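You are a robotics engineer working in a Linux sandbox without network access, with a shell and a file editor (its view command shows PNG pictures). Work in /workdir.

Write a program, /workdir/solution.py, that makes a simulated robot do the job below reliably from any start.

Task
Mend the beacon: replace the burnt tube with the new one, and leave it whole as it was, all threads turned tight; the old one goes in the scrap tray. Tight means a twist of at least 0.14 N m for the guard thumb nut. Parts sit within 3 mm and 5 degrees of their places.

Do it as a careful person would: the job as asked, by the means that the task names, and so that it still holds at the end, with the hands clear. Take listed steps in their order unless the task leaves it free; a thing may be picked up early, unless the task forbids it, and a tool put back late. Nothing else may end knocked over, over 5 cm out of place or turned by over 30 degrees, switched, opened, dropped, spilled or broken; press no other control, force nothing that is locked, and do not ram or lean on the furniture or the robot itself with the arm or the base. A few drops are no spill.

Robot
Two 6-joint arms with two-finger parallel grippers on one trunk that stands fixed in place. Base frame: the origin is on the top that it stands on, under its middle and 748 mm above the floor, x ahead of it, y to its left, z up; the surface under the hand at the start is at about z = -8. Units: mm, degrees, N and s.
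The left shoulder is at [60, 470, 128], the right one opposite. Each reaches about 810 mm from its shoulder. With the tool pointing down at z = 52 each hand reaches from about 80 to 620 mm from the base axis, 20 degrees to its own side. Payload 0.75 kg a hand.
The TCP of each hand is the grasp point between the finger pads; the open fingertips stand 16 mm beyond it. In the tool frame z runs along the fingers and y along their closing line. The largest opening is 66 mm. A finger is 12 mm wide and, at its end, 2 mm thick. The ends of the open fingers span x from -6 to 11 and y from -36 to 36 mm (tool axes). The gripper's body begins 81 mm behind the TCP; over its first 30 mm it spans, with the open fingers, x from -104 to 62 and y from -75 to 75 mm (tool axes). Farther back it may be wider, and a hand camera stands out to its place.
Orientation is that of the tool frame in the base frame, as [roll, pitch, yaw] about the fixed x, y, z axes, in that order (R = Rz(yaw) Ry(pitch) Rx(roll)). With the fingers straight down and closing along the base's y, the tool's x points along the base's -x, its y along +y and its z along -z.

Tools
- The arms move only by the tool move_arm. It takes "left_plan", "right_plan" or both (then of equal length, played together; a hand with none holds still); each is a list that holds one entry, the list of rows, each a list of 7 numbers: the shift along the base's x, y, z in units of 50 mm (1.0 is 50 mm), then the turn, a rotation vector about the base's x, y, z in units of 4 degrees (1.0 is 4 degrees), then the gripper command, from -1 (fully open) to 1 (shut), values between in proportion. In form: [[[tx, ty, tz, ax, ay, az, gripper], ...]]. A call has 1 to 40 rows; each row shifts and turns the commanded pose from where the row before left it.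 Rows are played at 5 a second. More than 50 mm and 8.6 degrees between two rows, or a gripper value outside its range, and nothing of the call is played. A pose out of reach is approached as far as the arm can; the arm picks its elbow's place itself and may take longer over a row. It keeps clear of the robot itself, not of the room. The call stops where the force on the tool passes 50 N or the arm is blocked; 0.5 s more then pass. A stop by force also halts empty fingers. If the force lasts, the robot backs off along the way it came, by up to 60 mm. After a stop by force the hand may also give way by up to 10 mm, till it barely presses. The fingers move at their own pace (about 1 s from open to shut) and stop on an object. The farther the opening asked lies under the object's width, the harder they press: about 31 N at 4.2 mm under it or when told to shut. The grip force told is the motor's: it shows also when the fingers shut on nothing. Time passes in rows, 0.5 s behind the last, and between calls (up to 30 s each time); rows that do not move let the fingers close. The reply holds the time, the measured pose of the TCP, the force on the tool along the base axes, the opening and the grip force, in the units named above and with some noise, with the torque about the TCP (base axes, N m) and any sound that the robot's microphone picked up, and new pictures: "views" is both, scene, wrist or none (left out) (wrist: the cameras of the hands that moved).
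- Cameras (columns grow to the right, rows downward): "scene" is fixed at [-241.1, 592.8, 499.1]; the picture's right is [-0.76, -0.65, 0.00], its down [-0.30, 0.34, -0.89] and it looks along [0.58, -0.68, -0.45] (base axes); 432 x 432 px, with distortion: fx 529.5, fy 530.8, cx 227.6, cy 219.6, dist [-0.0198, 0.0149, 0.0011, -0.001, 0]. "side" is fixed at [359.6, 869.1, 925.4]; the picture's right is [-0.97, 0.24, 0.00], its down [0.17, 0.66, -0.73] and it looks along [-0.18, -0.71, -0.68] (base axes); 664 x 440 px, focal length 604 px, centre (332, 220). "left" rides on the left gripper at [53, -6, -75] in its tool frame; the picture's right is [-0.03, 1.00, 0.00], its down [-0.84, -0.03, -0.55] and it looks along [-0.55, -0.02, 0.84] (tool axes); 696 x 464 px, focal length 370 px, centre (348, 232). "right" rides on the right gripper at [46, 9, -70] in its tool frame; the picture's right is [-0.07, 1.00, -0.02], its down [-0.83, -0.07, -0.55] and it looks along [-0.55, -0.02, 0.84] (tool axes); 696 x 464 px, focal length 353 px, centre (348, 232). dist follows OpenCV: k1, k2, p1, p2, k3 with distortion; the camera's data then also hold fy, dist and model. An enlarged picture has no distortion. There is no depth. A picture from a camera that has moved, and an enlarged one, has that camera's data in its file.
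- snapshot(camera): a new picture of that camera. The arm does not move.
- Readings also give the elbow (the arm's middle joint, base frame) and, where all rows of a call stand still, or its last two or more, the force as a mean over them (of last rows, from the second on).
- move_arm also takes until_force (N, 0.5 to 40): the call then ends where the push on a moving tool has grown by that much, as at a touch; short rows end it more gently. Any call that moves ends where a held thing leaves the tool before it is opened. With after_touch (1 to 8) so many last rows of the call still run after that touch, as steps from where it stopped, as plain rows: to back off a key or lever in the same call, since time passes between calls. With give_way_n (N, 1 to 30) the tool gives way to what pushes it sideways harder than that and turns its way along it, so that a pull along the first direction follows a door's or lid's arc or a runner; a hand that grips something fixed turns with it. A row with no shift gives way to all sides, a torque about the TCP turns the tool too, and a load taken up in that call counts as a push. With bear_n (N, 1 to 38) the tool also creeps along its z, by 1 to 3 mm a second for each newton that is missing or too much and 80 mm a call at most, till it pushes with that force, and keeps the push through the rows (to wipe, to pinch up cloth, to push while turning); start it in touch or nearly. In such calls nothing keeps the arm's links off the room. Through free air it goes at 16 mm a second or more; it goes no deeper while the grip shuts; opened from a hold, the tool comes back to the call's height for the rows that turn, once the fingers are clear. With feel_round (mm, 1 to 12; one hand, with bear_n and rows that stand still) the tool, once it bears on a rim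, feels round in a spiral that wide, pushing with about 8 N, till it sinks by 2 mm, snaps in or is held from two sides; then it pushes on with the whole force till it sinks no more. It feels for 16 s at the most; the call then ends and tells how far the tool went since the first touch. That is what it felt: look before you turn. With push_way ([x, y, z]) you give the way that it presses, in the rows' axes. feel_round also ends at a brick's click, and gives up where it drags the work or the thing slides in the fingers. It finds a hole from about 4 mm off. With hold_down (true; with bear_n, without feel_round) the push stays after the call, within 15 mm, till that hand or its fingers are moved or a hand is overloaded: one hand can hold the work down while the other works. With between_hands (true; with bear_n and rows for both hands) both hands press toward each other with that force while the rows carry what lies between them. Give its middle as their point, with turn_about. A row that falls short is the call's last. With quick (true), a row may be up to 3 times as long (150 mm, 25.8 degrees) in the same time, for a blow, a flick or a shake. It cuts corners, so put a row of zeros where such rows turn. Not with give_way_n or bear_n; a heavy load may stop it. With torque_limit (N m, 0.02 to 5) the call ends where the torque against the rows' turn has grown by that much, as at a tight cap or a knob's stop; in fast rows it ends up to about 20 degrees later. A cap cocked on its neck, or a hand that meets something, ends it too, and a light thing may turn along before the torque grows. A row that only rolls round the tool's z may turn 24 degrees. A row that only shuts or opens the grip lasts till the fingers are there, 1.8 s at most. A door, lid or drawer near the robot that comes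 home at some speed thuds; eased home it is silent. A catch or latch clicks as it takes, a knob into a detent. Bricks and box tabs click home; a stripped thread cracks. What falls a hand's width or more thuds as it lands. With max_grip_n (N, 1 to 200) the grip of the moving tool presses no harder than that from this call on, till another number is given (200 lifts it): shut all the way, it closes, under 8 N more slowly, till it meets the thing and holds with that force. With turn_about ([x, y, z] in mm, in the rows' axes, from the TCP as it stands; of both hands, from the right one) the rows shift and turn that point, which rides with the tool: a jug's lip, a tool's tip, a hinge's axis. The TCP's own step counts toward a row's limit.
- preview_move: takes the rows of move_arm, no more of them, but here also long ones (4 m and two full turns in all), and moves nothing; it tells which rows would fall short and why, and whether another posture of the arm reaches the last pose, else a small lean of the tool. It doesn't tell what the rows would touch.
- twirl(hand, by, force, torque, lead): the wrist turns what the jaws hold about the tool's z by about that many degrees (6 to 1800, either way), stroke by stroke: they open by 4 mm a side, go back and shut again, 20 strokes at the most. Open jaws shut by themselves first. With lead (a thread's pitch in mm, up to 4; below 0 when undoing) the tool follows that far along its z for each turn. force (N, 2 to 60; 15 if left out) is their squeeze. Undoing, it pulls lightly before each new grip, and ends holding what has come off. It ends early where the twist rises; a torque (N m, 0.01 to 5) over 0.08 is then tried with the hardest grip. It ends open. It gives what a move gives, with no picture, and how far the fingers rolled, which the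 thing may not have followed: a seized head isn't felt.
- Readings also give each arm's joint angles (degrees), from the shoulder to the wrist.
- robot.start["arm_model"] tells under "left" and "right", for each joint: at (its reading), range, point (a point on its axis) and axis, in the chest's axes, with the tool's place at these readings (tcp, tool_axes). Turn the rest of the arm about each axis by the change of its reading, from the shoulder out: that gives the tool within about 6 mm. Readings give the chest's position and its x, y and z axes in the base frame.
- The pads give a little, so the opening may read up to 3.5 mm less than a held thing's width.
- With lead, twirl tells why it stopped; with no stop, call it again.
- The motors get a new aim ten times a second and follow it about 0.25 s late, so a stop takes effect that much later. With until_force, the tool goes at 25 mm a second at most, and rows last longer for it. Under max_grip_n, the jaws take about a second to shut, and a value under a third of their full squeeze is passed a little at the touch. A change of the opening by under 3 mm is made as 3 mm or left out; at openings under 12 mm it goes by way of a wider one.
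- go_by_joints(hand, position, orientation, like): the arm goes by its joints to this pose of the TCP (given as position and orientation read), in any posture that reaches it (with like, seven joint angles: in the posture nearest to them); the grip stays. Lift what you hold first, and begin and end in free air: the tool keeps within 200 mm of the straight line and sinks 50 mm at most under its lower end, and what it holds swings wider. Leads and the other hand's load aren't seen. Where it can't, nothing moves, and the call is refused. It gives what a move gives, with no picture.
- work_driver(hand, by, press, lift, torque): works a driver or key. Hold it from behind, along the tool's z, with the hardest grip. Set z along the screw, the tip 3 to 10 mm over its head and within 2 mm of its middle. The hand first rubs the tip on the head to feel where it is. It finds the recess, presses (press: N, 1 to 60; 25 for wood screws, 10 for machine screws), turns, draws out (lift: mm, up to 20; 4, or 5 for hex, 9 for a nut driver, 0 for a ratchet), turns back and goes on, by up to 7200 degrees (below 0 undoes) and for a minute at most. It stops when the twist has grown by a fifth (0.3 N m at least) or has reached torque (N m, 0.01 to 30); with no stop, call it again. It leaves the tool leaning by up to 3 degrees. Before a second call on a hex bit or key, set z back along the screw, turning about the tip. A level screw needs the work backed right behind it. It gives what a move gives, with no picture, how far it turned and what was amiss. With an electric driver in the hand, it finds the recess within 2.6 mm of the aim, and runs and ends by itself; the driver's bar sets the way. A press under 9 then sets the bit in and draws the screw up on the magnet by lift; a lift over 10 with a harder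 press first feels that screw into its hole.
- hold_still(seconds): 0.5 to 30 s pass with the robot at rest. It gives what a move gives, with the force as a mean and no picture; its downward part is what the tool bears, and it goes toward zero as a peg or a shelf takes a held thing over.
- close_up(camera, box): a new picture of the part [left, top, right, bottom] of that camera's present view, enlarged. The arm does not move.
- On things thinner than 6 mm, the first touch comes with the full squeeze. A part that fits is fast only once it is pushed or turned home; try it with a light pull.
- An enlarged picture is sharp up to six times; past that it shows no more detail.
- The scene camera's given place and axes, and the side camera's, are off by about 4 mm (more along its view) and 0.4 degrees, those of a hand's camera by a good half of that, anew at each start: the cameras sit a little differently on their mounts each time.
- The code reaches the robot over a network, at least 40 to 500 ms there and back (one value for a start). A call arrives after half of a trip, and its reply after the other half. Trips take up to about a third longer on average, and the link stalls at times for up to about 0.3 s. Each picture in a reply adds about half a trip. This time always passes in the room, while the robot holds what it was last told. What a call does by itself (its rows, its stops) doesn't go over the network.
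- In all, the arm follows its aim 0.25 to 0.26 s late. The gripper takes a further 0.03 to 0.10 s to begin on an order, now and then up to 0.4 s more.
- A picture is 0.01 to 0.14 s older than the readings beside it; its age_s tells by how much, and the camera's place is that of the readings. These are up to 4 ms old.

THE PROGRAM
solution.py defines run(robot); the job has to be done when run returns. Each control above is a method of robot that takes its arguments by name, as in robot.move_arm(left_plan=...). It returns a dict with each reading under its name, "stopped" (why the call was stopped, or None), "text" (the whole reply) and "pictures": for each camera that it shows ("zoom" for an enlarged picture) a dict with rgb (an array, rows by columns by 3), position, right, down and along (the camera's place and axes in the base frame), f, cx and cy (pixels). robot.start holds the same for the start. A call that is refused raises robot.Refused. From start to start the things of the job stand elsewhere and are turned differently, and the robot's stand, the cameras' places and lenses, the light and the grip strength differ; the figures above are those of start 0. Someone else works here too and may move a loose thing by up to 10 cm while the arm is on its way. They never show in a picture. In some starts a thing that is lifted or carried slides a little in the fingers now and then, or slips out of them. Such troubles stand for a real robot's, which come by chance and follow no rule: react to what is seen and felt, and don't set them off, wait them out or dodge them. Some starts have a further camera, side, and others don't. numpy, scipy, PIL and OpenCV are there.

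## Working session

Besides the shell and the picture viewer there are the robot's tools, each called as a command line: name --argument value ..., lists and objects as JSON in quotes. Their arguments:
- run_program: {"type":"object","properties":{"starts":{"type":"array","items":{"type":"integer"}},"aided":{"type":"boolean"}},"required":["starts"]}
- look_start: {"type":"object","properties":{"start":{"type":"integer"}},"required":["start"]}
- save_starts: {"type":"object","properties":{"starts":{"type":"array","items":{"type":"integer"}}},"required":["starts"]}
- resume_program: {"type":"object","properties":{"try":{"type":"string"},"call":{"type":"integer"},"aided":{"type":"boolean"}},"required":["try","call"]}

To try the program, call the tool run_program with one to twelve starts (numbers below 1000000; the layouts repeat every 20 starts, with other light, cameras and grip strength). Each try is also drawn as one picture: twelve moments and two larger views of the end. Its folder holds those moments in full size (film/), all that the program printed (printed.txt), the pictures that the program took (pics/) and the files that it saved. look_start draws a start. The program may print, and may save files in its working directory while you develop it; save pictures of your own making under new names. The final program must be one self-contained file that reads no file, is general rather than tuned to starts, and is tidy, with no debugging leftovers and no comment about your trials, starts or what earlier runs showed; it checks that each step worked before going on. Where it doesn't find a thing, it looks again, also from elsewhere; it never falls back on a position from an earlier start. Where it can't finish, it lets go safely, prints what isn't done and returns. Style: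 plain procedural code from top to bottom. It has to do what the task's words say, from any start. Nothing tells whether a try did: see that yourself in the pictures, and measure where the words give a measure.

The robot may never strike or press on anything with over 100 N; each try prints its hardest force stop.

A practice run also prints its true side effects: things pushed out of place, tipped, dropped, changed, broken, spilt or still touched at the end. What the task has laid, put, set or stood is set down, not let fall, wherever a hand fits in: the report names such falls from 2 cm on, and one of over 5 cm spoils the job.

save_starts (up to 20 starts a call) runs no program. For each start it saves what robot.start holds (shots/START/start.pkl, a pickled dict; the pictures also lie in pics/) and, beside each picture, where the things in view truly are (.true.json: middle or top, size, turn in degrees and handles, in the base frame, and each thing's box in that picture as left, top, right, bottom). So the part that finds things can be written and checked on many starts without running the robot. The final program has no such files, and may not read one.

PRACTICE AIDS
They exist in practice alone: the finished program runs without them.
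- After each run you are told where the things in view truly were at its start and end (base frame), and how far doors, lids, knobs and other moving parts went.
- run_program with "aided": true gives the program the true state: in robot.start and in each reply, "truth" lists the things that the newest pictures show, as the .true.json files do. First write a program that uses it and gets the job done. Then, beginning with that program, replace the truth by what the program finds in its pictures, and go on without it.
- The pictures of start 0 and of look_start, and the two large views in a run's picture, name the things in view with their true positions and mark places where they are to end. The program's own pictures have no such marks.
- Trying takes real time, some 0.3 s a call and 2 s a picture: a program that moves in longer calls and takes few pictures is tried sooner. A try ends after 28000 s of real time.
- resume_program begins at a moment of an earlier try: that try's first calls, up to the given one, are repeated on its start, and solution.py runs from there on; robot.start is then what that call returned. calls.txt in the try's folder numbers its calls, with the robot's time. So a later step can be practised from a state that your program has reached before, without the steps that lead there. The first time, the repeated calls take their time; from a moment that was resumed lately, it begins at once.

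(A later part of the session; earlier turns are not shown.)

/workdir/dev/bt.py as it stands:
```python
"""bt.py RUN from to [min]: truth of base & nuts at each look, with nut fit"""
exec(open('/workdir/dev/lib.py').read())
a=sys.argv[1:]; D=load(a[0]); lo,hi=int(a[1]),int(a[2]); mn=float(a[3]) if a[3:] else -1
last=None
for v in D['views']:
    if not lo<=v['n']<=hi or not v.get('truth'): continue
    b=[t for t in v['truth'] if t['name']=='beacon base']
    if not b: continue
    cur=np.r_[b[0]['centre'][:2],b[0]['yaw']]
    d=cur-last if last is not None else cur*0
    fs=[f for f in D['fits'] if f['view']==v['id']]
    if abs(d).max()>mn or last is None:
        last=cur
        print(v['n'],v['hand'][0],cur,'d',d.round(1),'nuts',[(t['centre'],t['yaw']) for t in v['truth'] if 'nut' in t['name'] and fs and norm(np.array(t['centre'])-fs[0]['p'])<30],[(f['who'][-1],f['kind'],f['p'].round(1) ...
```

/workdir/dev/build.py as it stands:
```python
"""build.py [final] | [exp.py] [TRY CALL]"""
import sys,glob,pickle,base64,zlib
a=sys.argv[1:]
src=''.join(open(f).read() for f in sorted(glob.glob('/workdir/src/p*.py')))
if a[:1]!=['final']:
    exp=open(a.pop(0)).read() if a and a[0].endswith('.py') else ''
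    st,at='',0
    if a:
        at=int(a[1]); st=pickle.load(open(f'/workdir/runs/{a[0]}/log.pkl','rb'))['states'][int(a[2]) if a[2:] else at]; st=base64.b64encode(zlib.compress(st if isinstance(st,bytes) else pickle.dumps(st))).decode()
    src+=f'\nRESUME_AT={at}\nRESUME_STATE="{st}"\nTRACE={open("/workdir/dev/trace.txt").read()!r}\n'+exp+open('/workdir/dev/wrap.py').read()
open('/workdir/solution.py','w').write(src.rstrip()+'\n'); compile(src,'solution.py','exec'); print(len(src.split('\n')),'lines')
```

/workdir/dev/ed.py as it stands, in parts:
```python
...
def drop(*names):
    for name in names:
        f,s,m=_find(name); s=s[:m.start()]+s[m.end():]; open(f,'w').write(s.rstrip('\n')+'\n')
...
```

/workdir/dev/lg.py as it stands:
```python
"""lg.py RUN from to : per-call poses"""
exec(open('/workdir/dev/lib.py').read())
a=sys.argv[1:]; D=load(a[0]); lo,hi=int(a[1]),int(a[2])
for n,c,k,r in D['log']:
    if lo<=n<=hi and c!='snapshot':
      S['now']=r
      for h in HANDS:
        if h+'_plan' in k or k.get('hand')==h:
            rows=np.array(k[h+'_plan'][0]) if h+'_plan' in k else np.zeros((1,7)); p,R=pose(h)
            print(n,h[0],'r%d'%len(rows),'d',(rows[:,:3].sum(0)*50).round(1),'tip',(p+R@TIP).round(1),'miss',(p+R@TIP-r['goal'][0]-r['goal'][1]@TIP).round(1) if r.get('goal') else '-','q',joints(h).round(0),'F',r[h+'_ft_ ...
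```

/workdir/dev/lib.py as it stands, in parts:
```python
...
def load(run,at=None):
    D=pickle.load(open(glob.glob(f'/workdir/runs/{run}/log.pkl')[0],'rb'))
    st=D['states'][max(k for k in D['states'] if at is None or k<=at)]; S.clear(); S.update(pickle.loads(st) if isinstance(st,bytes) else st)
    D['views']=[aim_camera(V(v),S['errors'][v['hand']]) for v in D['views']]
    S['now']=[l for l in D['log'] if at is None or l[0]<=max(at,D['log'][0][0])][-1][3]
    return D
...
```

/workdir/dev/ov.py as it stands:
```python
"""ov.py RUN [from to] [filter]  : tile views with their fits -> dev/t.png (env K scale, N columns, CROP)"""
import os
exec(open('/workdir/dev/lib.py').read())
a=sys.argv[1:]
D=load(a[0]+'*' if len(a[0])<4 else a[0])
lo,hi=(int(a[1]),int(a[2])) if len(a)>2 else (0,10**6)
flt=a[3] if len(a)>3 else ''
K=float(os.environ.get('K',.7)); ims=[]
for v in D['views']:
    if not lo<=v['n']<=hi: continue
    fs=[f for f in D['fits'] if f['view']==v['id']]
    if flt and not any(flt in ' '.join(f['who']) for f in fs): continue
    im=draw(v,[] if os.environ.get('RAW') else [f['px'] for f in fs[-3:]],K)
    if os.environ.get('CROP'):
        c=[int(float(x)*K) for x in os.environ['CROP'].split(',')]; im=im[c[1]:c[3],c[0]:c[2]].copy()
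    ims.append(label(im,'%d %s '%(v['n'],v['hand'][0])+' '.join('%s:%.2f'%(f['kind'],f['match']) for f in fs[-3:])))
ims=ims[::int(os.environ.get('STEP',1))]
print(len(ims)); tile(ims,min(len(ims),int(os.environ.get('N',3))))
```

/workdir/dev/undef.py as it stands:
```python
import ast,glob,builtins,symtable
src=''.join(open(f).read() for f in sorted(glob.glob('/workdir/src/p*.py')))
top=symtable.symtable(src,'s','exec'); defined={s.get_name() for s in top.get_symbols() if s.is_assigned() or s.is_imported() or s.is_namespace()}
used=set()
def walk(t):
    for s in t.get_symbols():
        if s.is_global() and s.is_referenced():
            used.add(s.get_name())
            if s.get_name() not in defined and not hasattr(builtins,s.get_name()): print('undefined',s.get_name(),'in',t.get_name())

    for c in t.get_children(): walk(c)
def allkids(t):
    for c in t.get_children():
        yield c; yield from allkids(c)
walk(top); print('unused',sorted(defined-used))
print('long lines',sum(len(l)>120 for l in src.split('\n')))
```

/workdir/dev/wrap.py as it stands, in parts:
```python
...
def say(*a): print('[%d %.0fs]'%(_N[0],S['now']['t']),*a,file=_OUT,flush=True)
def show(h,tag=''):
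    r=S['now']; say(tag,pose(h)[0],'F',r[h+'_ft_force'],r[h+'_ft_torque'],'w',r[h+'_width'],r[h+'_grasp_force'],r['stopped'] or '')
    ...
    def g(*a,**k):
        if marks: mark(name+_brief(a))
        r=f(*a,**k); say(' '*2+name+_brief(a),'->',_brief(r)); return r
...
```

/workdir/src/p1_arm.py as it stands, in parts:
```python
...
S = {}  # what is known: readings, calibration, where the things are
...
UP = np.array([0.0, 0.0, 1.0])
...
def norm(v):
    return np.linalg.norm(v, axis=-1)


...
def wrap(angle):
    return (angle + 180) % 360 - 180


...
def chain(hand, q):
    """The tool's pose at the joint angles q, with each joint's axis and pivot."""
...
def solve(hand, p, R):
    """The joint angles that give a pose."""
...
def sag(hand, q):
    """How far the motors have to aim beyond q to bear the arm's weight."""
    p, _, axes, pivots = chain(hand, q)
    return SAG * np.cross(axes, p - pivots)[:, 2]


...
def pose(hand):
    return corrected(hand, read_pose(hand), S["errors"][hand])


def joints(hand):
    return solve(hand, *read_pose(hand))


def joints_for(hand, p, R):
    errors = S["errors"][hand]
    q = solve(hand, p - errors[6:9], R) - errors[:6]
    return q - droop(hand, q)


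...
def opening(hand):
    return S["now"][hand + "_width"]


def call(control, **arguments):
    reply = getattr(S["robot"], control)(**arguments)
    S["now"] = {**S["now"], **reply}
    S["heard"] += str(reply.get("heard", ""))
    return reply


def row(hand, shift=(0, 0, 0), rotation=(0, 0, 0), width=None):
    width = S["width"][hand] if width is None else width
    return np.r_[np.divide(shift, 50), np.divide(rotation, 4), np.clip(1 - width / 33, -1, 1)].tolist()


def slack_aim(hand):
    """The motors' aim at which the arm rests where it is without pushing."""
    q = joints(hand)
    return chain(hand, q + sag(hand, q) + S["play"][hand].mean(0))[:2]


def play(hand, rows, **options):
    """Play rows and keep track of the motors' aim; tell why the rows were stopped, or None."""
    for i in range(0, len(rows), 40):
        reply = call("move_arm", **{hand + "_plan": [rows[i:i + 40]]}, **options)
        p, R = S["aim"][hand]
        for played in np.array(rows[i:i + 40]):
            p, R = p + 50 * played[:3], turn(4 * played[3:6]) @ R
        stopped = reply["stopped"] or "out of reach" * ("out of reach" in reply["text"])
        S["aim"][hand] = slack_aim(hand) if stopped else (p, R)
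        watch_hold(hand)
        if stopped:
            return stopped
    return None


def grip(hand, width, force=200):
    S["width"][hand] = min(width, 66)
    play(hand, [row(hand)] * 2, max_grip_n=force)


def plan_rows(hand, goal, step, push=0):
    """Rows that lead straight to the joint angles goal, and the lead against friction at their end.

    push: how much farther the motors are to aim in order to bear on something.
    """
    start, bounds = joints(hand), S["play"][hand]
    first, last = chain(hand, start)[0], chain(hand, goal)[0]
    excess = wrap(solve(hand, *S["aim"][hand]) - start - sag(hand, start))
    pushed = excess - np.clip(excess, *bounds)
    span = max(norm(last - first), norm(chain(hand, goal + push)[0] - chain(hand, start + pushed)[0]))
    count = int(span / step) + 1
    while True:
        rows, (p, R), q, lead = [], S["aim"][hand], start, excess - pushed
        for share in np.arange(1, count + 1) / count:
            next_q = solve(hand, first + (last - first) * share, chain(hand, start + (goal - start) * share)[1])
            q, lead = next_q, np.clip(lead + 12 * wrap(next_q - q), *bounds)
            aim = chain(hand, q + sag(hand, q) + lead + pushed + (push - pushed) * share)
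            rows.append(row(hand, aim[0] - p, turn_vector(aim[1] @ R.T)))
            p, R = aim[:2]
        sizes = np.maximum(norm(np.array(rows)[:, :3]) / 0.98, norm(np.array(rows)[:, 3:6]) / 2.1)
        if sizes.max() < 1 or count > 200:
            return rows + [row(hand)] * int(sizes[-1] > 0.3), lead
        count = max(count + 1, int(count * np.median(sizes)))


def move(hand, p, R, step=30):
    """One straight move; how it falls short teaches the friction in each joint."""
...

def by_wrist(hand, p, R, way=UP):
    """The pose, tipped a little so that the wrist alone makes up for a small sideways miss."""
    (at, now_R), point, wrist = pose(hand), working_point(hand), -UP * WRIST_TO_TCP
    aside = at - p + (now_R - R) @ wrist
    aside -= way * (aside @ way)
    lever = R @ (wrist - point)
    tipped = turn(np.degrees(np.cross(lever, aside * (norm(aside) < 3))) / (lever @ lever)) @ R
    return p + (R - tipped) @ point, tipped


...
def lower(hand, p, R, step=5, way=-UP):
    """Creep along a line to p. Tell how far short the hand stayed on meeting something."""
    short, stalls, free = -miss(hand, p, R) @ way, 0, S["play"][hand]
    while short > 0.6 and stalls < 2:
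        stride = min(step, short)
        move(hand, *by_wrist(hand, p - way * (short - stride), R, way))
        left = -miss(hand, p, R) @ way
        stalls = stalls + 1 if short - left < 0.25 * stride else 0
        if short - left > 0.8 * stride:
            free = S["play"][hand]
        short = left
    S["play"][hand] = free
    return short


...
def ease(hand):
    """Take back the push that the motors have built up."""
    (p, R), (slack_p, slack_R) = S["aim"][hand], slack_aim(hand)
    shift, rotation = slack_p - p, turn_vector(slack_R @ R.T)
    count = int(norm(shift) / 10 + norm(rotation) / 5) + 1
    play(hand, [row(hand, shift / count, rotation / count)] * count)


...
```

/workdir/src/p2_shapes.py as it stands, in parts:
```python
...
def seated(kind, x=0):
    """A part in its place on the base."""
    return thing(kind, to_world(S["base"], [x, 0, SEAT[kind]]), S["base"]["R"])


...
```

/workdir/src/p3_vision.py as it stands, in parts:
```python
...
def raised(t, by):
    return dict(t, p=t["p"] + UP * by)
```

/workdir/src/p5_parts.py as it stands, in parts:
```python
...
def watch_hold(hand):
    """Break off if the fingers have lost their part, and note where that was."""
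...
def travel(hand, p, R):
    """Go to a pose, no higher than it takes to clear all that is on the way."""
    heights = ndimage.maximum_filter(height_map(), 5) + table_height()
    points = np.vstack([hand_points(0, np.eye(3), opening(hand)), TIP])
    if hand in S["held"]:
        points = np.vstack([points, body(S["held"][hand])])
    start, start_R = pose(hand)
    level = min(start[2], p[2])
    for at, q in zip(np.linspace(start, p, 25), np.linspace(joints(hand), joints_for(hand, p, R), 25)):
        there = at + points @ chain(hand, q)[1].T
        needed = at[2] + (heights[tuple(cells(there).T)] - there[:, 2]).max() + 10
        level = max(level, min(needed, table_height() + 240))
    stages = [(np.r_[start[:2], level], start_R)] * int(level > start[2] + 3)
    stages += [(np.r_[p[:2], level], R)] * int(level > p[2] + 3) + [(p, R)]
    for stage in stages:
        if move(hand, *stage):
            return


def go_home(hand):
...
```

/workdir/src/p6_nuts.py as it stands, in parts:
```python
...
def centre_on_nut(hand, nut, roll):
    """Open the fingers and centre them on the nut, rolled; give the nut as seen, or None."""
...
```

```bash
cd /workdir; python - <<'EOF'
exec(open('/workdir/dev/lib.py').read())
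for run,lo,hi in(('030_start0',611,617),('030_start5',1033,1040)):
  D=load(run,lo); h='left'
  for n,c,a,r in D['log']:
    if lo<=n<=hi and r.get('goal'):
        S['now']=r; g=joints_for(h,*r['goal']); print(n,'goal',g.round(2),'err',(joints(h)-g).round(2), 'true q',np.array(r['left_joint angles']), D['states'][n]['play'][h].T[1:3].ravel().round(2))
EOF
```

```text
611 goal [-84.5   22.94  94.39  -1.06  62.19   8.9 ] err [-0.02 -0.13 -0.13  0.28 -0.2   7.35] true q [ 84.5  11.6   0.  105.5   0.7  62.1 -16.2] [ 0.05  0.96 -0.24  0.08]
612 goal [-84.52  23.88  95.29  -1.01  60.35   8.84] err [ 0.02  0.07 -0.22  0.27  0.2   7.33] true q [ 84.5  12.8   0.  106.2   0.7  60.6 -16.2] [ 0.02  0.89 -0.15  0.3 ]
613 goal [-84.49  25.1   96.01  -1.04  58.6    8.86] err [ 0.02 -0.01  0.05  0.29 -0.2   7.36] true q [ 84.5  13.9   0.  107.2   0.7  58.5 -16.2] [ 0.03  0.89 -0.17  0.25]
614 goal [-84.48  26.31  96.92  -1.06  56.44   8.86] err [-0.14  0.2  -0.4   0.34  0.6   7.12] true q [ 84.6  15.3   0.  107.7   0.7  57.1 -16. ] [-0.05  0.7  -0.01  0.65]
615 goal [-84.2   27.11  97.51  -1.67  54.98   9.47] err [-0.42  0.01  0.19  0.38 -0.24  6.56] true q [ 84.6  15.9   0.  109.    1.3  54.7 -16. ] [-0.06  0.68 -0.09  0.46]
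616 goal [-84.61  27.68  98.01  -0.73  53.77   8.51] err [ 0.1   0.04  0.04  0.54 -0.12  6.99] true q [ 84.5  16.5   0.  109.3   0.2  53.7 -15.6] [-0.07  0.64 -0.1   0.42]
617 goal [-84.52  27.9   98.15  -0.95  53.39   8.73] err [-0.02 -0.05 -0.    0.78  0.13  6.63] true q [ 84.5  16.6   0.  109.4   0.2  53.5 -15.4] [-0.07  0.64 -0.1   0.42]
1033 goal [ -69.48   39.54   66.89   -0.32   73.16 -113.65] err [ 0.01 -0.15 -0.22  0.09  0.03 -0.16] true q [ 69.5  28.2   0.   77.9   0.2  73.1 113.8] [-0.82  0.19  0.5   1.26]
1034 goal [ -69.47   39.54   66.92   -0.34   73.12 -113.63] err [-0.02 -0.07 -0.11 -0.07 -0.    0.26] true q [ 69.5  28.3   0.   78.    0.5  73.1 113.3] [-0.79  0.25  0.5   1.26]
1035 goal [ -69.49   39.62   67.06   -0.3    72.89 -113.68] err [-0.    0.24 -0.28 -0.14  0.17  0.12] true q [ 69.5  28.7   0.   78.    0.4  73.  113.5] [-0.89  0.01  0.5   1.26]
1036 goal [ -69.6    39.35   68.15   -0.03   71.46 -113.92] err [ 0.05  0.6  -0.45 -0.01  0.22 -0.02] true q [ 69.5  28.7   0.   79.    0.1  71.5 113.9] [-1.49 -0.23  0.5   1.26]
1037 goal [ -69.54   39.49   66.97   -0.18   73.07 -113.74] err [ 0.02 -0.11 -0.2   0.15  0.12 -0.17] true q [ 69.5  28.2   0.   78.    0.1  73.2 113.9] [-1.38 -0.18  0.5   1.26]
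1038 goal [ -69.53   39.52   67.02   -0.22   72.99 -113.73] err [-0.02 -0.03 -0.2  -0.1  -0.09 -0.13] true q [ 69.5  28.2   0.   78.1   0.3  72.9 113.8] [-1.36 -0.15  0.5   1.26]
1039 goal [ -69.54   39.65   67.07   -0.18   72.87 -113.77] err [-0.03 -0.14 -0.16  0.05 -0.    0.13] true q [ 69.5  28.2   0.   78.2   0.2  72.8 113.6] [-1.31 -0.01  0.5   1.26]
1040 goal [ -69.57   39.66   67.17   -0.1    72.74 -113.82] err [ 0.04 -0.1  -0.03 -0.06  0.16  0.24] true q [ 69.5  28.4   0.   78.3   0.2  72.9 113.6] [-1.27  0.09  0.5   1.26]
```

```bash
cd /workdir; python - <<'EOF'
import sys; sys.path.insert(0,'dev'); from ed import *
put('''def lead_of(hand):
    """How far each motor aims beyond what bears the arm's weight."""
    q = joints(hand)
    return wrap(solve(hand, *S["aim"][hand]) - q - sag(hand, q))


def aim_with(hand, lead):
    q = joints(hand)
    return chain(hand, q + sag(hand, q) + lead)[:2]


def mend_aim(hand, lead):
    """With nothing in the way a motor leads by no more than its friction; the rest is an error of tracking."""
    bounds = S["play"][hand]
    drift = bounds.mean(0) - np.clip(bounds.mean(0), -0.25, 0.25)
    S["aim"][hand], S["play"][hand] = aim_with(hand, np.clip(lead, *bounds) - drift), bounds - drift
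''',after='row')
drop('slack_aim')
sub('''        S["aim"][hand] = slack_aim(hand) if stopped else (p, R)
        watch_hold(hand)
''','''        S["aim"][hand] = p, R
        if stopped:  # the motors now aim at where the arm is
            mend_aim(hand, S["play"][hand].mean(0))
        watch_hold(hand)
''')
sub('''    excess = wrap(solve(hand, *S["aim"][hand]) - start - sag(hand, start))
''','''    excess = lead_of(hand)
''')
sub('S["aim"][hand], slack_aim(hand)','S["aim"][hand], aim_with(hand, S["play"][hand].mean(0))')
sub('def by_wrist(hand, p, R, way=UP):','def by_wrist(hand, p, R, most=2, way=UP):')
sub('(norm(aside) < 3)','(norm(aside) < most)')
sub('by_wrist(hand, p - way * (short - stride), R, way)','by_wrist(hand, p - way * (short - stride), R, 5, way)')
sub('''        if move(hand, *stage):
            return
''','''        if move(hand, *stage):
            return
        mend_aim(hand, lead_of(hand))
''')
EOF
cat > dev/exp.py <<'EOF'
def nutT(h):
    r=call('snapshot',camera=h); p=pose(h)[0]
    t=min((t for t in r['truth'] if 'nut' in t['name']),key=lambda t:norm(np.array(t['centre'])-p)); b=_TRUTH['beacon base']
    return t['centre'],t['yaw'],t.get('tilt'),b['centre'],b['yaw']
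def experiment(robot):
    h='right'; nut=seated('nut',S['stud'])
    nut=centre_on_nut(h,nut,0)
    grip(h,0); show(h,'full'); w=opening(h)
    for d in (-1,-.5,0,.5,1,2):
        grip(h,29); S['width'][h]=w-d; play(h,[row(h)]*4); show(h,'d %s'%d)
    last=nutT(h)
    for d,pre in ((0,0),(.5,0),(1,0),(-.5,0),(0,1),(.5,1),(-.5,1))+((0.3,0),)*16:
        nut=centre_on_nut(h,nut,20)
        half=S['aim'][h][1][:,2]*-20
        there=[row(h,width=w-d)]*pre+[row(h,rotation=half,width=w-d)]*2+[row(h,width=w-d)]
        back=[row(h,rotation=-half)]*2+[row(h)]
        t0=S['now']['t']; n=40//len(there+back)
        play(h,(there+back)*n,max_grip_n=200,quick=True,torque_limit=.1)
        now=nutT(h); say(d,pre,'per stroke',(now[1]-last[1])%360/n,'dt %.1f'%(S['now']['t']-t0),now,nut['p'][2].round(2)); last=now
EOF
python dev/undef.py; python dev/build.py dev/exp.py 030_start1 132
```

```text
unused ['run']
long lines 4
1973 lines
```

resume_program --try "030_start1" --call 132 --aided true

```text
start 1: the program ran to its end; ended at 473 s after 146 calls; force stops 0; side effects: the hand isn't clear of beacon base; picture: runs/031_start1/film.png
truly, at the start (base frame, mm): beacon base middle [228.0, -30.0, 27.0], turned -59.0 degrees; new tube middle [269.0, 99.0, 14.0], turned -37.0 degrees; amber dome middle [228.0, -30.0, 69.0], turned -59.0 degrees; wire guard middle [228.0, -30.0, 82.0], turned -59.0 degrees; guard thumb nut middle [199.0, 20.0, 46.0], turned -59.0 degrees; guard thumb nut middle [258.0, -80.0, 46.0], turned -59.0 degrees; scrap top [277.0, -273.0, 3.0], turned -95.0 degrees; leaflet middle [478.0, 108.0, 141.0], turned -92.0 degrees; alarm clock middle [495.0, -515.0, 72.0], turned -116.0 degrees; scrap tray middle [277.0, -273.0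, 16.0], turned -95.0 degrees; spare tube holder middle [266.0, 338.0, 9.0], turned -55.0 degrees
truly, at the end (base frame, mm): beacon base middle [224.0, -34.0, 27.0], turned -61.0 degrees; new tube middle [78.0, -110.0, 29.0], turned -49.0 degrees; amber dome middle [225.0, -34.0, 69.0], turned -62.0 degrees; wire guard middle [224.0, -34.0, 82.0], turned -61.0 degrees; guard thumb nut middle [196.0, 16.0, 46.0], turned -61.0 degrees; guard thumb nut middle [252.0, -85.0, 52.0], turned 87.0 degrees; scrap top [277.0, -273.0, 3.0], turned -95.0 degrees; scrap tray middle [277.0, -273.0, 16.0], turned -95.0 degrees; leaflet middle [478.0, 108.0, 141.0], turned -92.0 degrees; spare tube holder middle [266.0, 338.0, 9.0], turned -55.0 degrees; fuse bin middle [444.0, 512.0, 64.0], turned -108.0 degrees
real 278.8403284549713 cpu 4.443523694
```

```bash
cd /workdir; cat runs/031_start1/say.txt | cut -c1-150
```

```text
[137 211s] full [256.44 -79.02  56.76] F [1.4, 1.2, 1.0] [0.0, 0.02, 0.03] w 19.0 33.2 
[139 214s] d -1 [256.53 -78.72  56.66] F [1.0, 0.8, -0.5] [-0.03, -0.03, -0.07] w 20.1 0.9 
[141 217s] d -0.5 [256.53 -78.72  56.66] F [0.4, 1.2, -0.2] [-0.07, -0.01, -0.02] w 19.9 2.8 
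[143 221s]   !  stopped in row 4 (right hand): the held thing left the tool; the comma [0.05, 0.0]
[143 221s] d 0 [256.62 -78.7   56.68] F [0.8, 2.0, 0.8] [-0.06, 0.14, 0.0] w 18.9 33.0 stopped in row 4 (right hand): the held thing left the tool; th
[145 224s] d 0.5 [256.75 -79.02  56.86] F [0.4, 0.2, 0.8] [-0.11, 0.03, -0.01] w 19.6 8.9 
[147 227s] d 1 [256.93 -78.9   56.88] F [0.7, 1.2, 0.4] [-0.1, 0.12, 0.02] w 19.6 9.3 
[149 230s] d 2 [257.15 -79.19  56.59] F [1.8, 0.4, 1.3] [-0.05, 0.05, 0.02] w 19.4 14.3 
[157 237s]   !  stopped in row 3 (right hand): the held thing left the tool; the comma [0.01, -0.06]
[158 237s] 0 0 per stroke 5.833333333333333 dt 1.4 ([257.0, -81.0, 47.0], 15.0, 0, [228.0, -31.0, 27.0], -60.0) 38.23
[165 253s] 0.5 0 per stroke 30.5 dt 11.0 ([255.0, -83.0, 47.0], -162.0, 0, [227.0, -32.0, 27.0], -61.0) 37.89
[170 263s] 1 0 per stroke 34.333333333333336 dt 7.8 ([254.0, -84.0, 48.0], 44.0, 0, [226.0, -33.0, 27.0], -62.0) 38.47
[175 274s] -0.5 0 per stroke 23.833333333333332 dt 8.3 ([253.0, -84.0, 48.0], -173.0, 0, [226.0, -33.0, 27.0], -62.0) 38.86
[178 279s]   !  stopped in row 11 (right hand): the held thing left the tool; the comm [-0.03, -0.08]
[179 279s] 0 1 per stroke 15.2 dt 4.0 ([254.0, -84.0, 48.0], -97.0, 0, [226.0, -33.0, 27.0], -62.0) 39.25
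[183 284s]   !  stopped in row 4 (right hand): the held thing left the tool; the comma [-0.02, -0.1]
[184 284s] 0.5 1 per stroke 7.2 dt 1.7 ([253.0, -84.0, 48.0], -61.0, 0, [226.0, -33.0, 27.0], -62.0) 39.38
[189 296s] -0.5 1 per stroke 30.4 dt 8.6 ([253.0, -84.0, 49.0], 91.0, 0, [226.0, -33.0, 27.0], -62.0) 39.2
[193 305s] 0.3 0 per stroke 31.166666666666668 dt 7.8 ([251.0, -85.0, 49.0], -82.0, 0, [225.0, -34.0, 27.0], -63.0) 39.69
[200 320s] 0.3 0 per stroke 33.833333333333336 dt 10.7 ([252.0, -85.0, 50.0], 121.0, 0, [225.0, -33.0, 27.0], -63.0) 40.04
[205 330s] 0.3 0 per stroke 32.333333333333336 dt 8.2 ([251.0, -85.0, 50.0], -45.0, 0, [225.0, -34.0, 27.0], -63.0) 40.69
[211 344s] 0.3 0 per stroke 33.166666666666664 dt 10.6 ([250.0, -86.0, 51.0], 154.0, 0, [225.0, -34.0, 27.0], -64.0) 41.11
[215 357s] 0.3 0 per stroke 34.333333333333336 dt 11.4 ([249.0, -86.0, 51.0], 0.0, 0, [224.0, -34.0, 27.0], -64.0) 41.39
[221 370s] 0.3 0 per stroke 33.0 dt 10.7 ([248.0, -87.0, 52.0], -162.0, 0, [223.0, -35.0, 27.0], -65.0) 42.21
[226 383s] 0.3 0 per stroke 29.0 dt 10.2 ([248.0, -87.0, 52.0], 12.0, 0, [223.0, -34.0, 27.0], -65.0) 42.47
[231 392s]   !  stopped in row 21 (right hand): the held thing left the tool; the comm [0.0, -0.09]
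[232 392s] 0.3 0 per stroke 17.666666666666668 dt 6.1 ([248.0, -87.0, 52.0], 118.0, 2, [223.0, -34.0, 27.0], -65.0) 42.94
[237 406s] 0.3 0 per stroke 36.833333333333336 dt 10.6 ([247.0, -87.0, 52.0], -21.0, 0, [223.0, -34.0, 27.0], -65.0) 43.16
[242 416s]   !  stopped in row 28 (right hand): the torque grew by the amount asked; t [-0.04, 0.05]
[243 416s] 0.3 0 per stroke 17.333333333333332 dt 7.3 ([248.0, -87.0, 52.0], 83.0, 0, [223.0, -34.0, 27.0], -64.0) 43.02
[249 430s] 0.3 0 per stroke 0.3333333333333333 dt 9.4 ([249.0, -86.0, 52.0], 85.0, 0, [224.0, -35.0, 27.0], -64.0) 43.53
[252 434s]   !  stopped in row 9 (right hand): the torque grew by the amount asked; th [-0.02, 0.11]
[253 434s] 0.3 0 per stroke 58.833333333333336 dt 3.3 ([249.0, -87.0, 52.0], 78.0, 0, [223.0, -35.0, 27.0], -63.0) 43.35
[259 442s]   !  stopped in row 10 (right hand): the torque grew by the amount asked; t [-0.01, 0.08]
[260 442s] 0.3 0 per stroke 1.1666666666666667 dt 3.3 ([249.0, -87.0, 52.0], 85.0, 0, [223.0, -35.0, 27.0], -63.0) 43.28
[266 457s] 0.3 0 per stroke 0.16666666666666666 dt 11.1 ([249.0, -87.0, 52.0], 86.0, 0, [223.0, -35.0, 27.0], -63.0) 43.62
[272 465s]   !  stopped in row 9 (right hand): the torque grew by the amount asked; th [-0.01, 0.08]
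[273 465s] 0.3 0 per stroke 59.166666666666664 dt 3.3 ([251.0, -86.0, 52.0], 81.0, 0, [224.0, -35.0, 27.0], -62.0) 43.03
[277 472s]   !  stopped in row 16 (right hand): the torque grew by the amount asked; t [-0.01, 0.12]
[278 472s] 0.3 0 per stroke 1.0 dt 4.5 ([252.0, -85.0, 52.0], 87.0, 0, [224.0, -34.0, 27.0], -61.0) 43.18
[278 472s] MARK end
```

```bash
cd /workdir; cat > dev/exp.py <<'EOF'
def nutT(h):
    r=call('snapshot',camera=h); p=pose(h)[0]
    t=min((t for t in r['truth'] if 'nut' in t['name']),key=lambda t:norm(np.array(t['centre'])-p)); b=_TRUTH['beacon base']
    return t['centre'],t['yaw'],t.get('tilt'),b['centre'],b['yaw'],b.get('tilt')
def experiment(robot):
    h='right'; nut=raised(seated('nut',S['stud']),5.5); w=19
    def turn_by(a,d=.3,n=1):
        nonlocal nut
        nut=centre_on_nut(h,nut,-a/2)
        half=S['aim'][h][1][:,2]*a/2
        there=[row(h,width=w-d)]+[row(h,rotation=half,width=w-d)]*2+[row(h,width=w-d)]
        back=[row(h)]+[row(h,rotation=-half)]*2+[row(h)]
        play(h,(there+back)*n,max_grip_n=200,quick=True); say(a,d,n,nutT(h))
    turn_by(-40,2); turn_by(40); turn_by(-40); turn_by(-40); turn_by(-40)
    call('close_up',camera=h,box=[250,170,400,290])
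    nut=centre_on_nut(h,nut,0); grip(h,0,20); p,R=pose(h)
    for z in (2,4,6,9,12):
        lower(h,p+UP*z,R,2,UP); show(h,z); say(nutT(h))
EOF
python dev/build.py dev/exp.py 031_start1 278
```

```text
1972 lines
```

resume_program --try "031_start1" --call 278 --aided true

```text
start 1: the program ran to its end; ended at 504 s after 32 calls; force stops 0; side effects: the hand isn't clear of beacon base; picture: runs/032_start1/film.png
truly, at the start (base frame, mm): beacon base middle [228.0, -30.0, 27.0], turned -59.0 degrees; new tube middle [269.0, 99.0, 14.0], turned -37.0 degrees; amber dome middle [228.0, -30.0, 69.0], turned -59.0 degrees; wire guard middle [228.0, -30.0, 82.0], turned -59.0 degrees; guard thumb nut middle [199.0, 20.0, 46.0], turned -59.0 degrees; guard thumb nut middle [258.0, -80.0, 46.0], turned -59.0 degrees; scrap top [277.0, -273.0, 3.0], turned -95.0 degrees; leaflet middle [478.0, 108.0, 141.0], turned -92.0 degrees; alarm clock middle [495.0, -515.0, 72.0], turned -116.0 degrees; scrap tray middle [277.0, -273.0, 16.0], turned -95.0 degrees; spare tube holder middle [266.0, 338.0, 9.0], turned -55.0 degrees
truly, at the end (base frame, mm): beacon base middle [207.0, -23.0, 27.0], turned -39.0 degrees; new tube middle [78.0, -110.0, 29.0], turned -49.0 degrees; amber dome middle [208.0, -23.0, 69.0], turned -40.0 degrees; wire guard middle [207.0, -23.0, 82.0], turned -39.0 degrees; guard thumb nut middle [162.0, 14.0, 46.0], turned -39.0 degrees; guard thumb nut middle [251.0, -60.0, 52.0], turned 171.0 degrees; scrap top [277.0, -273.0, 3.0], turned -95.0 degrees; scrap tray middle [277.0, -273.0, 16.0], turned -95.0 degrees; leaflet middle [478.0, 108.0, 141.0], turned -92.0 degrees; spare tube holder middle [266.0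, 338.0, 9.0], turned -55.0 degrees; fuse bin middle [444.0, 512.0, 64.0], turned -108.0 degrees
Traceback (most recent call last):
  File "solution.py", line 1968, in run
    (globals().get('experiment') or _run0)(robot)
    ~~~~~~~~~~~~~~~~~~~~~~~~~~~~~~~~~~~~~~^^^^^^^
  File "solution.py", line 1895, in experiment
    nut=centre_on_nut(h,nut,0); grip(h,0,20); p,R=pose(h)
  File "solution.py", line 1435, in centre_on_nut
    nut = sight_nut(hand, nut)
  File "solution.py", line 1405, in sight_nut
    nut = search(view, [dict(nut, R=base["R"])], [8, 8, 0], [3, 3, 1.5, 0, 0, 0])
                        ~~~~^^^^^^^^^^^^^^^^^^
TypeError: 'NoneType' object is not iterable

real 46.247753858566284 cpu 1.258703126
```

```bash
cd /workdir; cat runs/032_start1/say.txt | cut -c1-150; ls runs/032_start1/pics | grep zoom
```

```text
[284 479s] -40 2 1 ([253.0, -78.0, 52.0], 108.0, 0, [209.0, -40.0, 27.0], -41.0, 0)
[290 486s]   !  stopped in row 3 (right hand): the held thing left the tool; the comma [0.0, -0.07]
[291 486s] 40 0.3 1 ([254.0, -77.0, 52.0], 80.0, 0, [210.0, -39.0, 27.0], -40.0, 0)
[298 493s] -40 0.3 1 ([255.0, -69.0, 52.0], 110.0, 0, [211.0, -32.0, 27.0], -40.0, 0)
[305 500s] -40 0.3 1 ([252.0, -59.0, 52.0], 140.0, 0, [207.0, -22.0, 27.0], -39.0, 0)
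[308 503s] -40 0.3 1 ([251.0, -60.0, 52.0], 171.0, 0, [207.0, -23.0, 27.0], -39.0, 0)
[310 503s] MARK end
350_zoom.json
350_zoom.png
```

```bash
cd /workdir; python dev/bt.py 030_start5 1160 1190 | cut -c1-110;  python dev/bt.py 030_start5 1584 1680 1.5| cut -c1-210; python dev/lg.py 030_start5 1655 1674 | cut -c1-165; python dev/bt.py 030_start5 100 1160 2.5| cut -c1-70;
```

```text
1163 l [ 284.   60. -136.] d [ 0.  0. -0.] nuts [([242.0, 18.0, 42.0], -123.0)] [('sight_nut', 'nut', [232.8, 
1166 l [ 284.   60. -136.] d [0. 0. 0.] nuts [([241.0, 18.0, 41.0], 23.0)] [('sight_nut', 'nut', [232.6, 21.1,
1171 l [ 284.   59. -136.] d [ 0. -1.  0.] nuts [([242.0, 18.0, 41.0], -106.0)] [('sight_nut', 'nut', [232.8, 
1178 l [ 284.   59. -136.] d [0. 0. 0.] nuts [([242.0, 18.0, 41.0], -106.0)] [('sight_nut', 'nut', [233.0, 20.
1584 l [ 285.   59. -136.] d [ 0.  0. -0.] nuts [] [('follow_base', 'base', [275.9, 61.6, 24.1], -136, 0.59), ('follow_base', 'base', [275.9, 61.6, 24.1], -136, 0.6)]
1601 l [ 287.   60. -137.] d [ 2.  1. -1.] nuts [([331.0, 100.0, 46.0], 50.0)] [('sight_nut', 'nut', [319.9, 101.6, 37.1], -136, 0.78), ('sight_nut', 'base', [320.2, 102.2, 24.6], -137, 0.75)]
1607 l [ 291.   60. -138.] d [ 4.  0. -1.] nuts [([335.0, 100.0, 46.0], -160.0)] [('sight_nut', 'nut', [323.9, 101.6, 36.7], -137, 0.78), ('sight_nut', 'base', [324.2, 102.2, 24.8], -138, 0.68)]
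1617 l [ 293.   60. -139.] d [ 2.  0. -1.] nuts [([338.0, 98.0, 45.0], -177.0)] [('sight_nut', 'nut', [327.5, 99.6, 35.9], -138, 0.79), ('sight_nut', 'base', [327.8, 100.2, 24.8], -139, 0.73)]
1623 l [ 296.   58. -142.] d [ 3. -2. -3.] nuts [([343.0, 95.0, 44.0], -7.0)] [('sight_nut', 'nut', [332.5, 96.5, 35.1], -139, 0.76), ('sight_nut', 'base', [332.9, 97.1, 24.5], -142, 0.68)]
1629 l [ 299.   57. -144.] d [ 3. -1. -2.] nuts [([348.0, 92.0, 44.0], 131.0)] [('sight_nut', 'nut', [336.9, 93.0, 34.5], -142, 0.78), ('sight_nut', 'base', [337.3, 93.6, 24.5], -144, 0.69)]
1635 l [ 301.   56. -146.] d [ 2. -1. -2.] nuts [([350.0, 89.0, 43.0], -95.0)] [('sight_nut', 'nut', [339.7, 90.7, 33.9], -144, 0.77), ('sight_nut', 'base', [340.2, 91.3, 24.6], -146, 0.68)]
1641 l [ 303.   54. -147.] d [ 2. -2. -1.] nuts [([354.0, 86.0, 43.0], 35.0)] [('sight_nut', 'nut', [342.9, 88.0, 33.4], -146, 0.75), ('sight_nut', 'base', [343.4, 88.6, 24.6], -147, 0.66)]
1647 l [ 306.   53. -150.] d [ 3. -1. -3.] nuts [([357.0, 83.0, 42.0], 168.0)] [('sight_nut', 'nut', [346.6, 85.1, 32.8], -147, 0.74), ('sight_nut', 'base', [347.1, 85.6, 24.5], -150, 0.61)]
1653 l [ 308.   52. -151.] d [ 2. -1. -1.] nuts [([360.0, 80.0, 41.0], -50.0)] [('sight_nut', 'nut', [349.7, 81.9, 32.1], -150, 0.75), ('sight_nut', 'base', [350.2, 82.5, 24.5], -151, 0.66)]
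1660 l [ 311.   50. -154.] d [ 3. -2. -3.] nuts [([364.0, 77.0, 41.0], 101.0)] [('sight_nut', 'nut', [353.0, 79.0, 31.4], -151, 0.78), ('sight_nut', 'base', [353.8, 78.8, 25.0], -154, 0.55)]
1655 l r1 d [ 0.3  0.5 -0. ] tip [354.5  82.   38.2] miss [ 3.2 -2.1 -0.2] q [-50.  42.  68.  -9.  68.  82.] F [-2.0, 1.6, 0.0] T 0.04 w 29.8 0.0  
1656 l r1 d [-2.5 -0.1 -1.4] tip [353.2  81.1  38.3] miss [ 1.9 -3.   0.1] q [-50.  42.  68.  -9.  68.  82.] F [-1.3, 1.8, 0.1] T 0.07 w 29.8 0.0  
1657 l r1 d [ 0.9 -3.9  4.8] tip [354.   80.   38.6] miss - q [-50.  42.  68.  -9.  68.  81.] F [-2.0, 3.1, -0.1] T -0.08 w 29.8 0.0  
1658 l r36 d [0. 0. 0.] tip [353.8  78.7  38.9] miss - q [-50.  42.  68. -10.  68. 121.] F [0.9, -0.9, 1.1] T -0.05 w 19.7 33.0 stopped in row 33 (left hand): the to
1659 l r2 d [0. 0. 0.] tip [353.8  78.7  38.9] miss - q [-50.  42.  68. -10.  68. 121.] F [-0.2, 0.1, 0.2] T -0.03 w 29.8 0.2  
1661 l r6 d [ 2.8 -0.3 -3.4] tip [354.6  81.4  38.5] miss [-0.1  0.2 -0.3] q [-50.  43.  66.  -9.  70.  84.] F [-5.4, 5.1, 0.1] T -0.06 w 29.8 0.0  
1662 l r1 d [-1.2  0.7  3. ] tip [354.4  81.7  38.7] miss - q [-50.  43.  66.  -9.  70.  84.] F [-1.5, 1.8, -0.3] T -0.04 w 29.8 0.0  
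1663 l r2 d [0. 0. 0.] tip [355.1  81.3  38.6] miss - q [-50.  43.  66.  -9.  70.  84.] F [0.1, 0.3, 1.0] T 0.03 w 19.4 32.6  
1664 l r4 d [ -1.1   6.7 -13.3] tip [355.1  81.2  38.3] miss - q [-50.  43.  66.  -9.  69.  84.] F [0.0, -1.8, 8.6] T -0.03 w 19.4 33.4  
1665 l r16 d [0. 0. 0.] tip [357.6  81.3  38.3] miss - q [-50.  43.  67.  -8.  69. 107.] F [0.6, -0.1, 2.6] T -0.24 w 18.2 33.7 stopped in row 11 (left hand): the to
1666 l r2 d [0. 0. 0.] tip [357.7  81.2  38.3] miss - q [-50.  43.  67.  -8.  69. 107.] F [1.0, -1.0, 0.0] T -0.07 w 29.1 0.0  
1668 l r5 d [-3.4  0.  -1.9] tip [353.9  81.7  37.4] miss [-0.5 -0.  -0.8] q [-50.  43.  67.  -9.  69.  83.] F [2.9, -2.8, 1.6] T -0.14 w 29.1 0.0  
1669 l r1 d [ 0.9 -0.6  1.1] tip [353.4  82.2  37.4] miss - q [-50.  42.  67.  -9.  69.  83.] F [-3.0, 2.7, -0.5] T -0.07 w 29.1 0.0  
1670 l r2 d [0. 0. 0.] tip [354.3  81.8  37.5] miss - q [-50.  42.  67.  -9.  69.  83.] F [1.5, -0.8, 0.3] T -0.04 w 19.5 33.4  
1671 l r4 d [ -1.1   6.8 -13.3] tip [354.3  81.7  37.3] miss - q [-50.  42.  67.  -8.  69.  83.] F [3.1, -4.4, 10.3] T -0.08 w 19.5 32.7  
1672 l r16 d [0. 0. 0.] tip [354.4  81.8  37.5] miss - q [-50.  42.  67.  -8.  69.  85.] F [1.1, 0.9, 3.9] T -0.33 w 19.5 33.1 stopped in row 3 (left hand): the torq
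1673 l r2 d [0. 0. 0.] tip [354.4  81.7  37.5] miss - q [-50.  42.  67.  -8.  69.  85.] F [1.7, -2.1, -0.8] T -0.11 w 29.6 0.0  
1674 l r1 d [ 0.  -0.1  0. ] tip [354.8  81.4  37.5] miss - q [-50.  42.  67.  -8.  69.  84.] F [1.9, -2.5, 0.4] T -0.09 w 29.6 0.0  
100 l [ 249.   62. -127.] d [ 0.  0. -0.] nuts [] [('measure_hold', 't
165 l [ 246.   63. -129.] d [-3.  1. -2.] nuts [([209.0, 17.0, 47.0], 
465 r [ 264.   65. -132.] d [18.  2. -3.] nuts [] [('follow_base', 'ba
502 r [ 276.   65. -136.] d [12.  0. -4.] nuts [] [('follow_base', 'ba
537 r [ 284.   62. -138.] d [ 8. -3. -2.] nuts [] [('measure_hold', 't
```

```bash
cd /workdir; grep -n "pull_tube\|pop" runs/030_start5/say.txt | cut -c1-100; python dev/lg.py 030_start5 418 470 | sed 's/q \[[^]]*\]//; s/  */ /g' | cut -c1-135; python dev/bt.py 030_start5 400 540 | cut -c1-170;  K=.45 N=4 python dev/ov.py 030_start5 415 540
```

```text
36:[411 785s] MARK pull_tube()
38:[532 981s]   ! pop  [0.02, -0.13]
39:[535 989s]   pull_tube() -> None
418 l r1 d [ 1.5 1.8 -6.5] tip [235.1 79.5 49.8] miss [-2. 0.9 -0.5] F [0.2, -0.6, 2.3] T 0.03 w 51.2 0.0 
419 l r1 d [ 4.8 -4.4 -1.2] tip [236.5 78.9 44.1] miss [-0.6 0.4 -0.7] F [-2.3, 2.6, 2.6] T 0.05 w 51.2 0.0 
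420 l r1 d [ -3.2 4.4 -10.5] tip [236.9 78.5 40.9] miss [-0.2 -0. 1.8] F [-0.7, -0.1, 3.4] T 0.03 w 51.0 0.0 
421 l r1 d [-0.9 0.3 -5.7] tip [236.4 77. 40.7] miss [-0.7 -1.5 4.8] F [-4.1, 3.4, 11.2] T 0.27 w 50.6 0.0 
422 l r1 d [ 0.3 1.2 -2.9] tip [236.2 77.2 40.2] miss [-0.9 -1.3 4.5] F [-4.2, 5.7, 13.0] T 0.19 w 50.9 0.1 
423 l r4 d [ -5.1 10.6 -11. ] tip [234.2 81.7 34.7] miss - F [1.6, -1.5, 13.0] T -0.07 w 51.0 0.0 
424 r r15 d [ -57.9 299.2 -190. ] tip [243.5 -20.2 132.6] miss [-2.1 -1.7 2.8] F [-2.2, -4.6, -0.6] T 0.1 w 65.9 0.1 
425 r r2 d [0. 0. 0.] tip [243.4 -19.7 132.5] miss - F [-3.2, -4.7, -0.3] T 0.13 w 37.0 0.1 
426 r r4 d [ -2.2 58. -66. ] tip [241.7 38.1 65.9] miss [ 1.1 -0.1 -0.7] F [-2.1, -4.7, 1.6] T 0.03 w 37.0 0.0 
428 r r2 d [ -3.4 20.3 -18.1] tip [238. 57.8 48.7] miss [-0.1 -0.2 1.4] F [-2.5, -5.1, 1.5] T 0.06 w 37.0 0.0 
430 r r1 d [ 0.3 2.3 -4.7] tip [239.3 59.4 43.2] miss [ 1.3 -1.2 -1.2] F [-2.0, -5.9, 0.6] T 0.04 w 37.0 0.1 
431 r r1 d [-1.2 4.9 -2.2] tip [237.9 64.4 41.1] miss [0.2 0.6 0.5] F [-2.1, -5.5, 2.3] T 0.03 w 37.0 0.0 
432 r r1 d [ 0. 2. -5.] tip [237.5 66.1 35.6] miss [ 0. -1.1 -1.4] F [-2.9, -5.6, 1.0] T 0.06 w 37.0 0.1 
433 r r1 d [-0.5 4. -1.1] tip [236.7 69.9 34.6] miss [-0.5 0.2 0.5] F [-2.3, -4.8, 2.0] T 0.05 w 37.0 0.0 
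434 r r2 d [0. 0. 0.] tip [237.1 71.1 34.3] miss - F [-2.5, -7.0, 1.7] T 0.0 w 21.4 32.6 
435 l r3 d [ 3.4 -4.7 5.3] tip [233.9 81.8 34.7] miss - F [-2.9, 1.2, 11.6] T 0.07 w 51.0 0.1 
436 r r3 d [ 1.9 -0.5 5.6] tip [237.2 71.1 34.3] miss - F [-0.3, -2.2, 0.7] T 0.26 w 21.4 33.2 
437 l r3 d [0. 0. 0.] tip [234.7 80.9 34.9] miss - F [-2.2, 1.2, 11.1] T 0.07 w 50.7 0.1 
438 r r4 d [3.6 3. 6.6] tip [237.2 71.1 34.5] miss - F [-1.4, -3.8, -5.2] T 0.04 w 21.4 33.0 
439 l r3 d [ 1.1 -1.4 8.2] tip [235.1 81.7 35.3] miss - F [0.1, 0.3, 6.2] T 0.04 w 50.9 0.0 
440 r r5 d [ 4.7 5.9 18.1] tip [238. 71.9 36. ] miss - F [-1.4, -3.5, -9.3] T 0.14 w 21.4 32.8 
441 l r4 d [-1.1 1.4 -8.2] tip [236. 80.7 35.3] miss - F [-2.1, 0.7, 12.1] T 0.12 w 50.9 0.0 
442 r r4 d [2.3 1.5 1.6] tip [238.5 71.9 36.5] miss - F [-4.8, -9.6, -9.7] T 0.03 w 21.4 33.2 
443 l r3 d [ 0.9 -0.8 7.2] tip [235.7 82. 35.7] miss - F [0.7, -2.4, 6.8] T 0.05 w 51.2 0.0 
444 r r5 d [2.9 0.6 3.1] tip [247.2 74.5 41.1] miss - F [-0.8, -1.7, -11.9] T 0.09 w 21.4 32.8 
445 l r5 d [ -3.5 3.5 -12.1] tip [235.6 83.1 32.5] miss - F [-0.5, 0.4, 13.4] T -0.02 w 51.2 0.1 
446 r r5 d [ 1.3 -0.7 14.4] tip [247.2 73.2 37.9] miss - F [1.8, 3.9, -20.0] T 0.12 w 21.4 33.1 
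447 l r4 d [0.2 1.2 4.1] tip [235.9 85.3 31.7] miss - F [0.0, -2.6, 8.1] T 0.17 w 51.4 0.7 
448 r r4 d [3. 1.7 7.3] tip [247.5 73.4 38.5] miss - F [1.8, 2.8, -21.1] T 0.23 w 21.4 33.4 
449 l r5 d [ -1. 5. -11.9] tip [234.7 84.7 31.4] miss - F [-1.8, 0.5, 17.3] T -0.01 w 51.2 0.1 
450 r r4 d [3. 1.5 7.4] tip [248.2 73.7 38.7] miss - F [-0.8, 1.0, -21.5] T 0.27 w 21.4 32.7 
451 l r3 d [ 0.5 -0.3 2.4] tip [235.1 84.7 31.5] miss - F [-1.3, -2.0, 17.8] T 0.07 w 51.2 0.0 
452 r r4 d [2.9 1.4 7.4] tip [249.5 74.8 40.3] miss - F [0.1, 4.1, -27.3] T 0.06 w 21.4 33.0 
453 l r3 d [-1.8 -0.1 -2.8] tip [236.4 84.7 32.2] miss - F [-1.5, 1.8, 20.5] T 0.12 w 51.2 0.0 
454 r r4 d [2.9 1.3 7.5] tip [249.6 74.7 40.3] miss - F [-0.8, 1.6, -28.7] T 0.62 w 21.4 32.9 
455 l r3 d [0. 0. 0.] tip [236.3 84.8 32. ] miss - F [-0.3, -0.2, 18.8] T 0.06 w 51.2 0.1 
456 r r4 d [2.9 1.2 7.5] tip [250. 75.1 40.9] miss - F [-2.6, -3.5, -30.2] T 0.52 w 21.4 32.7 
457 l r3 d [0. 0. 0.] tip [237.8 85. 32.5] miss - F [-1.8, 2.3, 19.0] T 0.03 w 51.2 0.0 
458 r r4 d [2.9 1.1 7.6] tip [251.2 75.6 41.8] miss - F [-3.2, -2.4, -33.2] T 0.48 w 21.8 33.5 
459 l r3 d [-0. 0. 0.] tip [239.5 85.2 33.5] miss - F [0.6, 2.6, 22.3] T -0.18 w 51.2 0.1 
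460 r r4 d [2.8 1. 7.6] tip [254. 76.5 43.8] miss - F [-3.0, -1.0, -32.7] T 0.38 w 21.8 33.0 
461 r r12 d [-20.9 -15.6 -89.5] tip [252.2 75.5 40.7] miss - F [-1.7, 0.4, -5.9] T 0.13 w 21.8 33.3 
462 r r2 d [0. 0. 0.] tip [252.2 76.6 41.9] miss - F [-0.6, -1.5, 0.4] T 0.03 w 37.8 0.1 
463 r r3 d [-14.4 -38.1 26.4] tip [237.2 41.8 65.9] miss [-2.6 2.1 -1.6] F [2.9, 5.5, -3.0] T 0.01 w 37.8 0.1 
464 r r1 d [ 3. -2.2 -0. ] tip [240.2 38.6 65.8] miss [ 0.3 -1.2 -0.1] F [3.6, 6.8, -1.4] T 0.05 w 37.8 0.1 
466 r r3 d [ 17.4 25.1 -25. ] tip [256.3 60.2 47.2] miss [ 1.2 0.9 -0.1] F [-3.0, -5.9, 1.2] T 0.08 w 37.8 0.0 
468 r r1 d [-3.8 3.6 -4.3] tip [256.8 61.9 42.9] miss [ 1.7 -0.9 -0. ] F [-2.7, -4.5, 0.7] T -0.05 w 37.8 0.0 
469 r r1 d [-2. 3.6 -3.4] tip [253.9 65.3 39.4] miss [-0.9 -0.4 -0.3] F [-2.2, -5.0, 2.6] T 0.03 w 37.8 0.0 
470 r r1 d [ 1. 4.2 -2.9] tip [255.6 70. 37.3] miss [1.1 1. 1.3] F [-2.9, -4.8, 1.2] T 0.02 w 37.8 0.1 
400 l [ 247.   64. -129.] d [ 0.  0. -0.] nuts [] [('measure_hold', 'ring', [203.8, 206.8, 12.2], -129, 0.84)]
411 l [ 247.   64. -129.] d [0. 0. 0.] nuts [] [('see', 'ring', [205.3, 204.6, -10.1], -129, 0.94)]
415 l [ 247.   64. -129.] d [0. 0. 0.] nuts [] [('follow_base', 'base', [237.8, 65.4, 24.6], -129, 0.9)]
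417 l [ 247.   64. -129.] d [0. 0. 0.] nuts [] [('follow_base', 'base', [238.2, 65.8, 24.4], -129, 0.84)]
427 r [ 247.   64. -129.] d [0. 0. 0.] nuts [] [('follow_base', 'base', [237.3, 67.7, 25.1], -129, 0.8)]
429 r [ 247.   64. -129.] d [0. 0. 0.] nuts [] [('follow_base', 'base', [237.4, 67.4, 25.3], -129, 0.73)]
465 r [ 264.   65. -132.] d [17.  1. -3.] nuts [] [('follow_base', 'base', [236.2, 67.5, 25.1], -129, 0.09), ('follow_base', 'base', [254.2, 69.0, 25.1], -132, 0.63)]
467 r [ 264.   65. -132.] d [0. 0. 0.] nuts [] [('follow_base', 'base', [254.5, 68.7, 25.0], -132, 0.67), ('follow_base', 'base', [254.5, 68.7, 25.0], -132, 0.67)]
502 r [ 276.   65. -136.] d [12.  0. -4.] nuts [] [('follow_base', 'base', [254.8, 68.6, 23.8], -131, 0.05), ('follow_base', 'base', [266.7, 68.7, 26.1], -135, 0.36)]
504 r [ 276.   65. -136.] d [0. 0. 0.] nuts [] [('follow_base', 'base', [255.0, 69.1, 23.2], -132, 0.05), ('follow_base', 'base', [267.3, 70.8, 25.4], -132, 0.27)]
537 r [ 284.   62. -138.] d [ 8. -3. -2.] nuts [] [('measure_hold', 'tube', [348.0, -291.6, 208.9], -19, 0.57), ('measure_hold', 'tube', [348.5, -291.5, 209.6], -17, 0.8)
540 r [ 284.   62. -138.] d [0. 0. 0.] nuts [] [('measure_hold', 'tube', [366.8, -279.4, 27.7], -22, 0.76)]
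10
```

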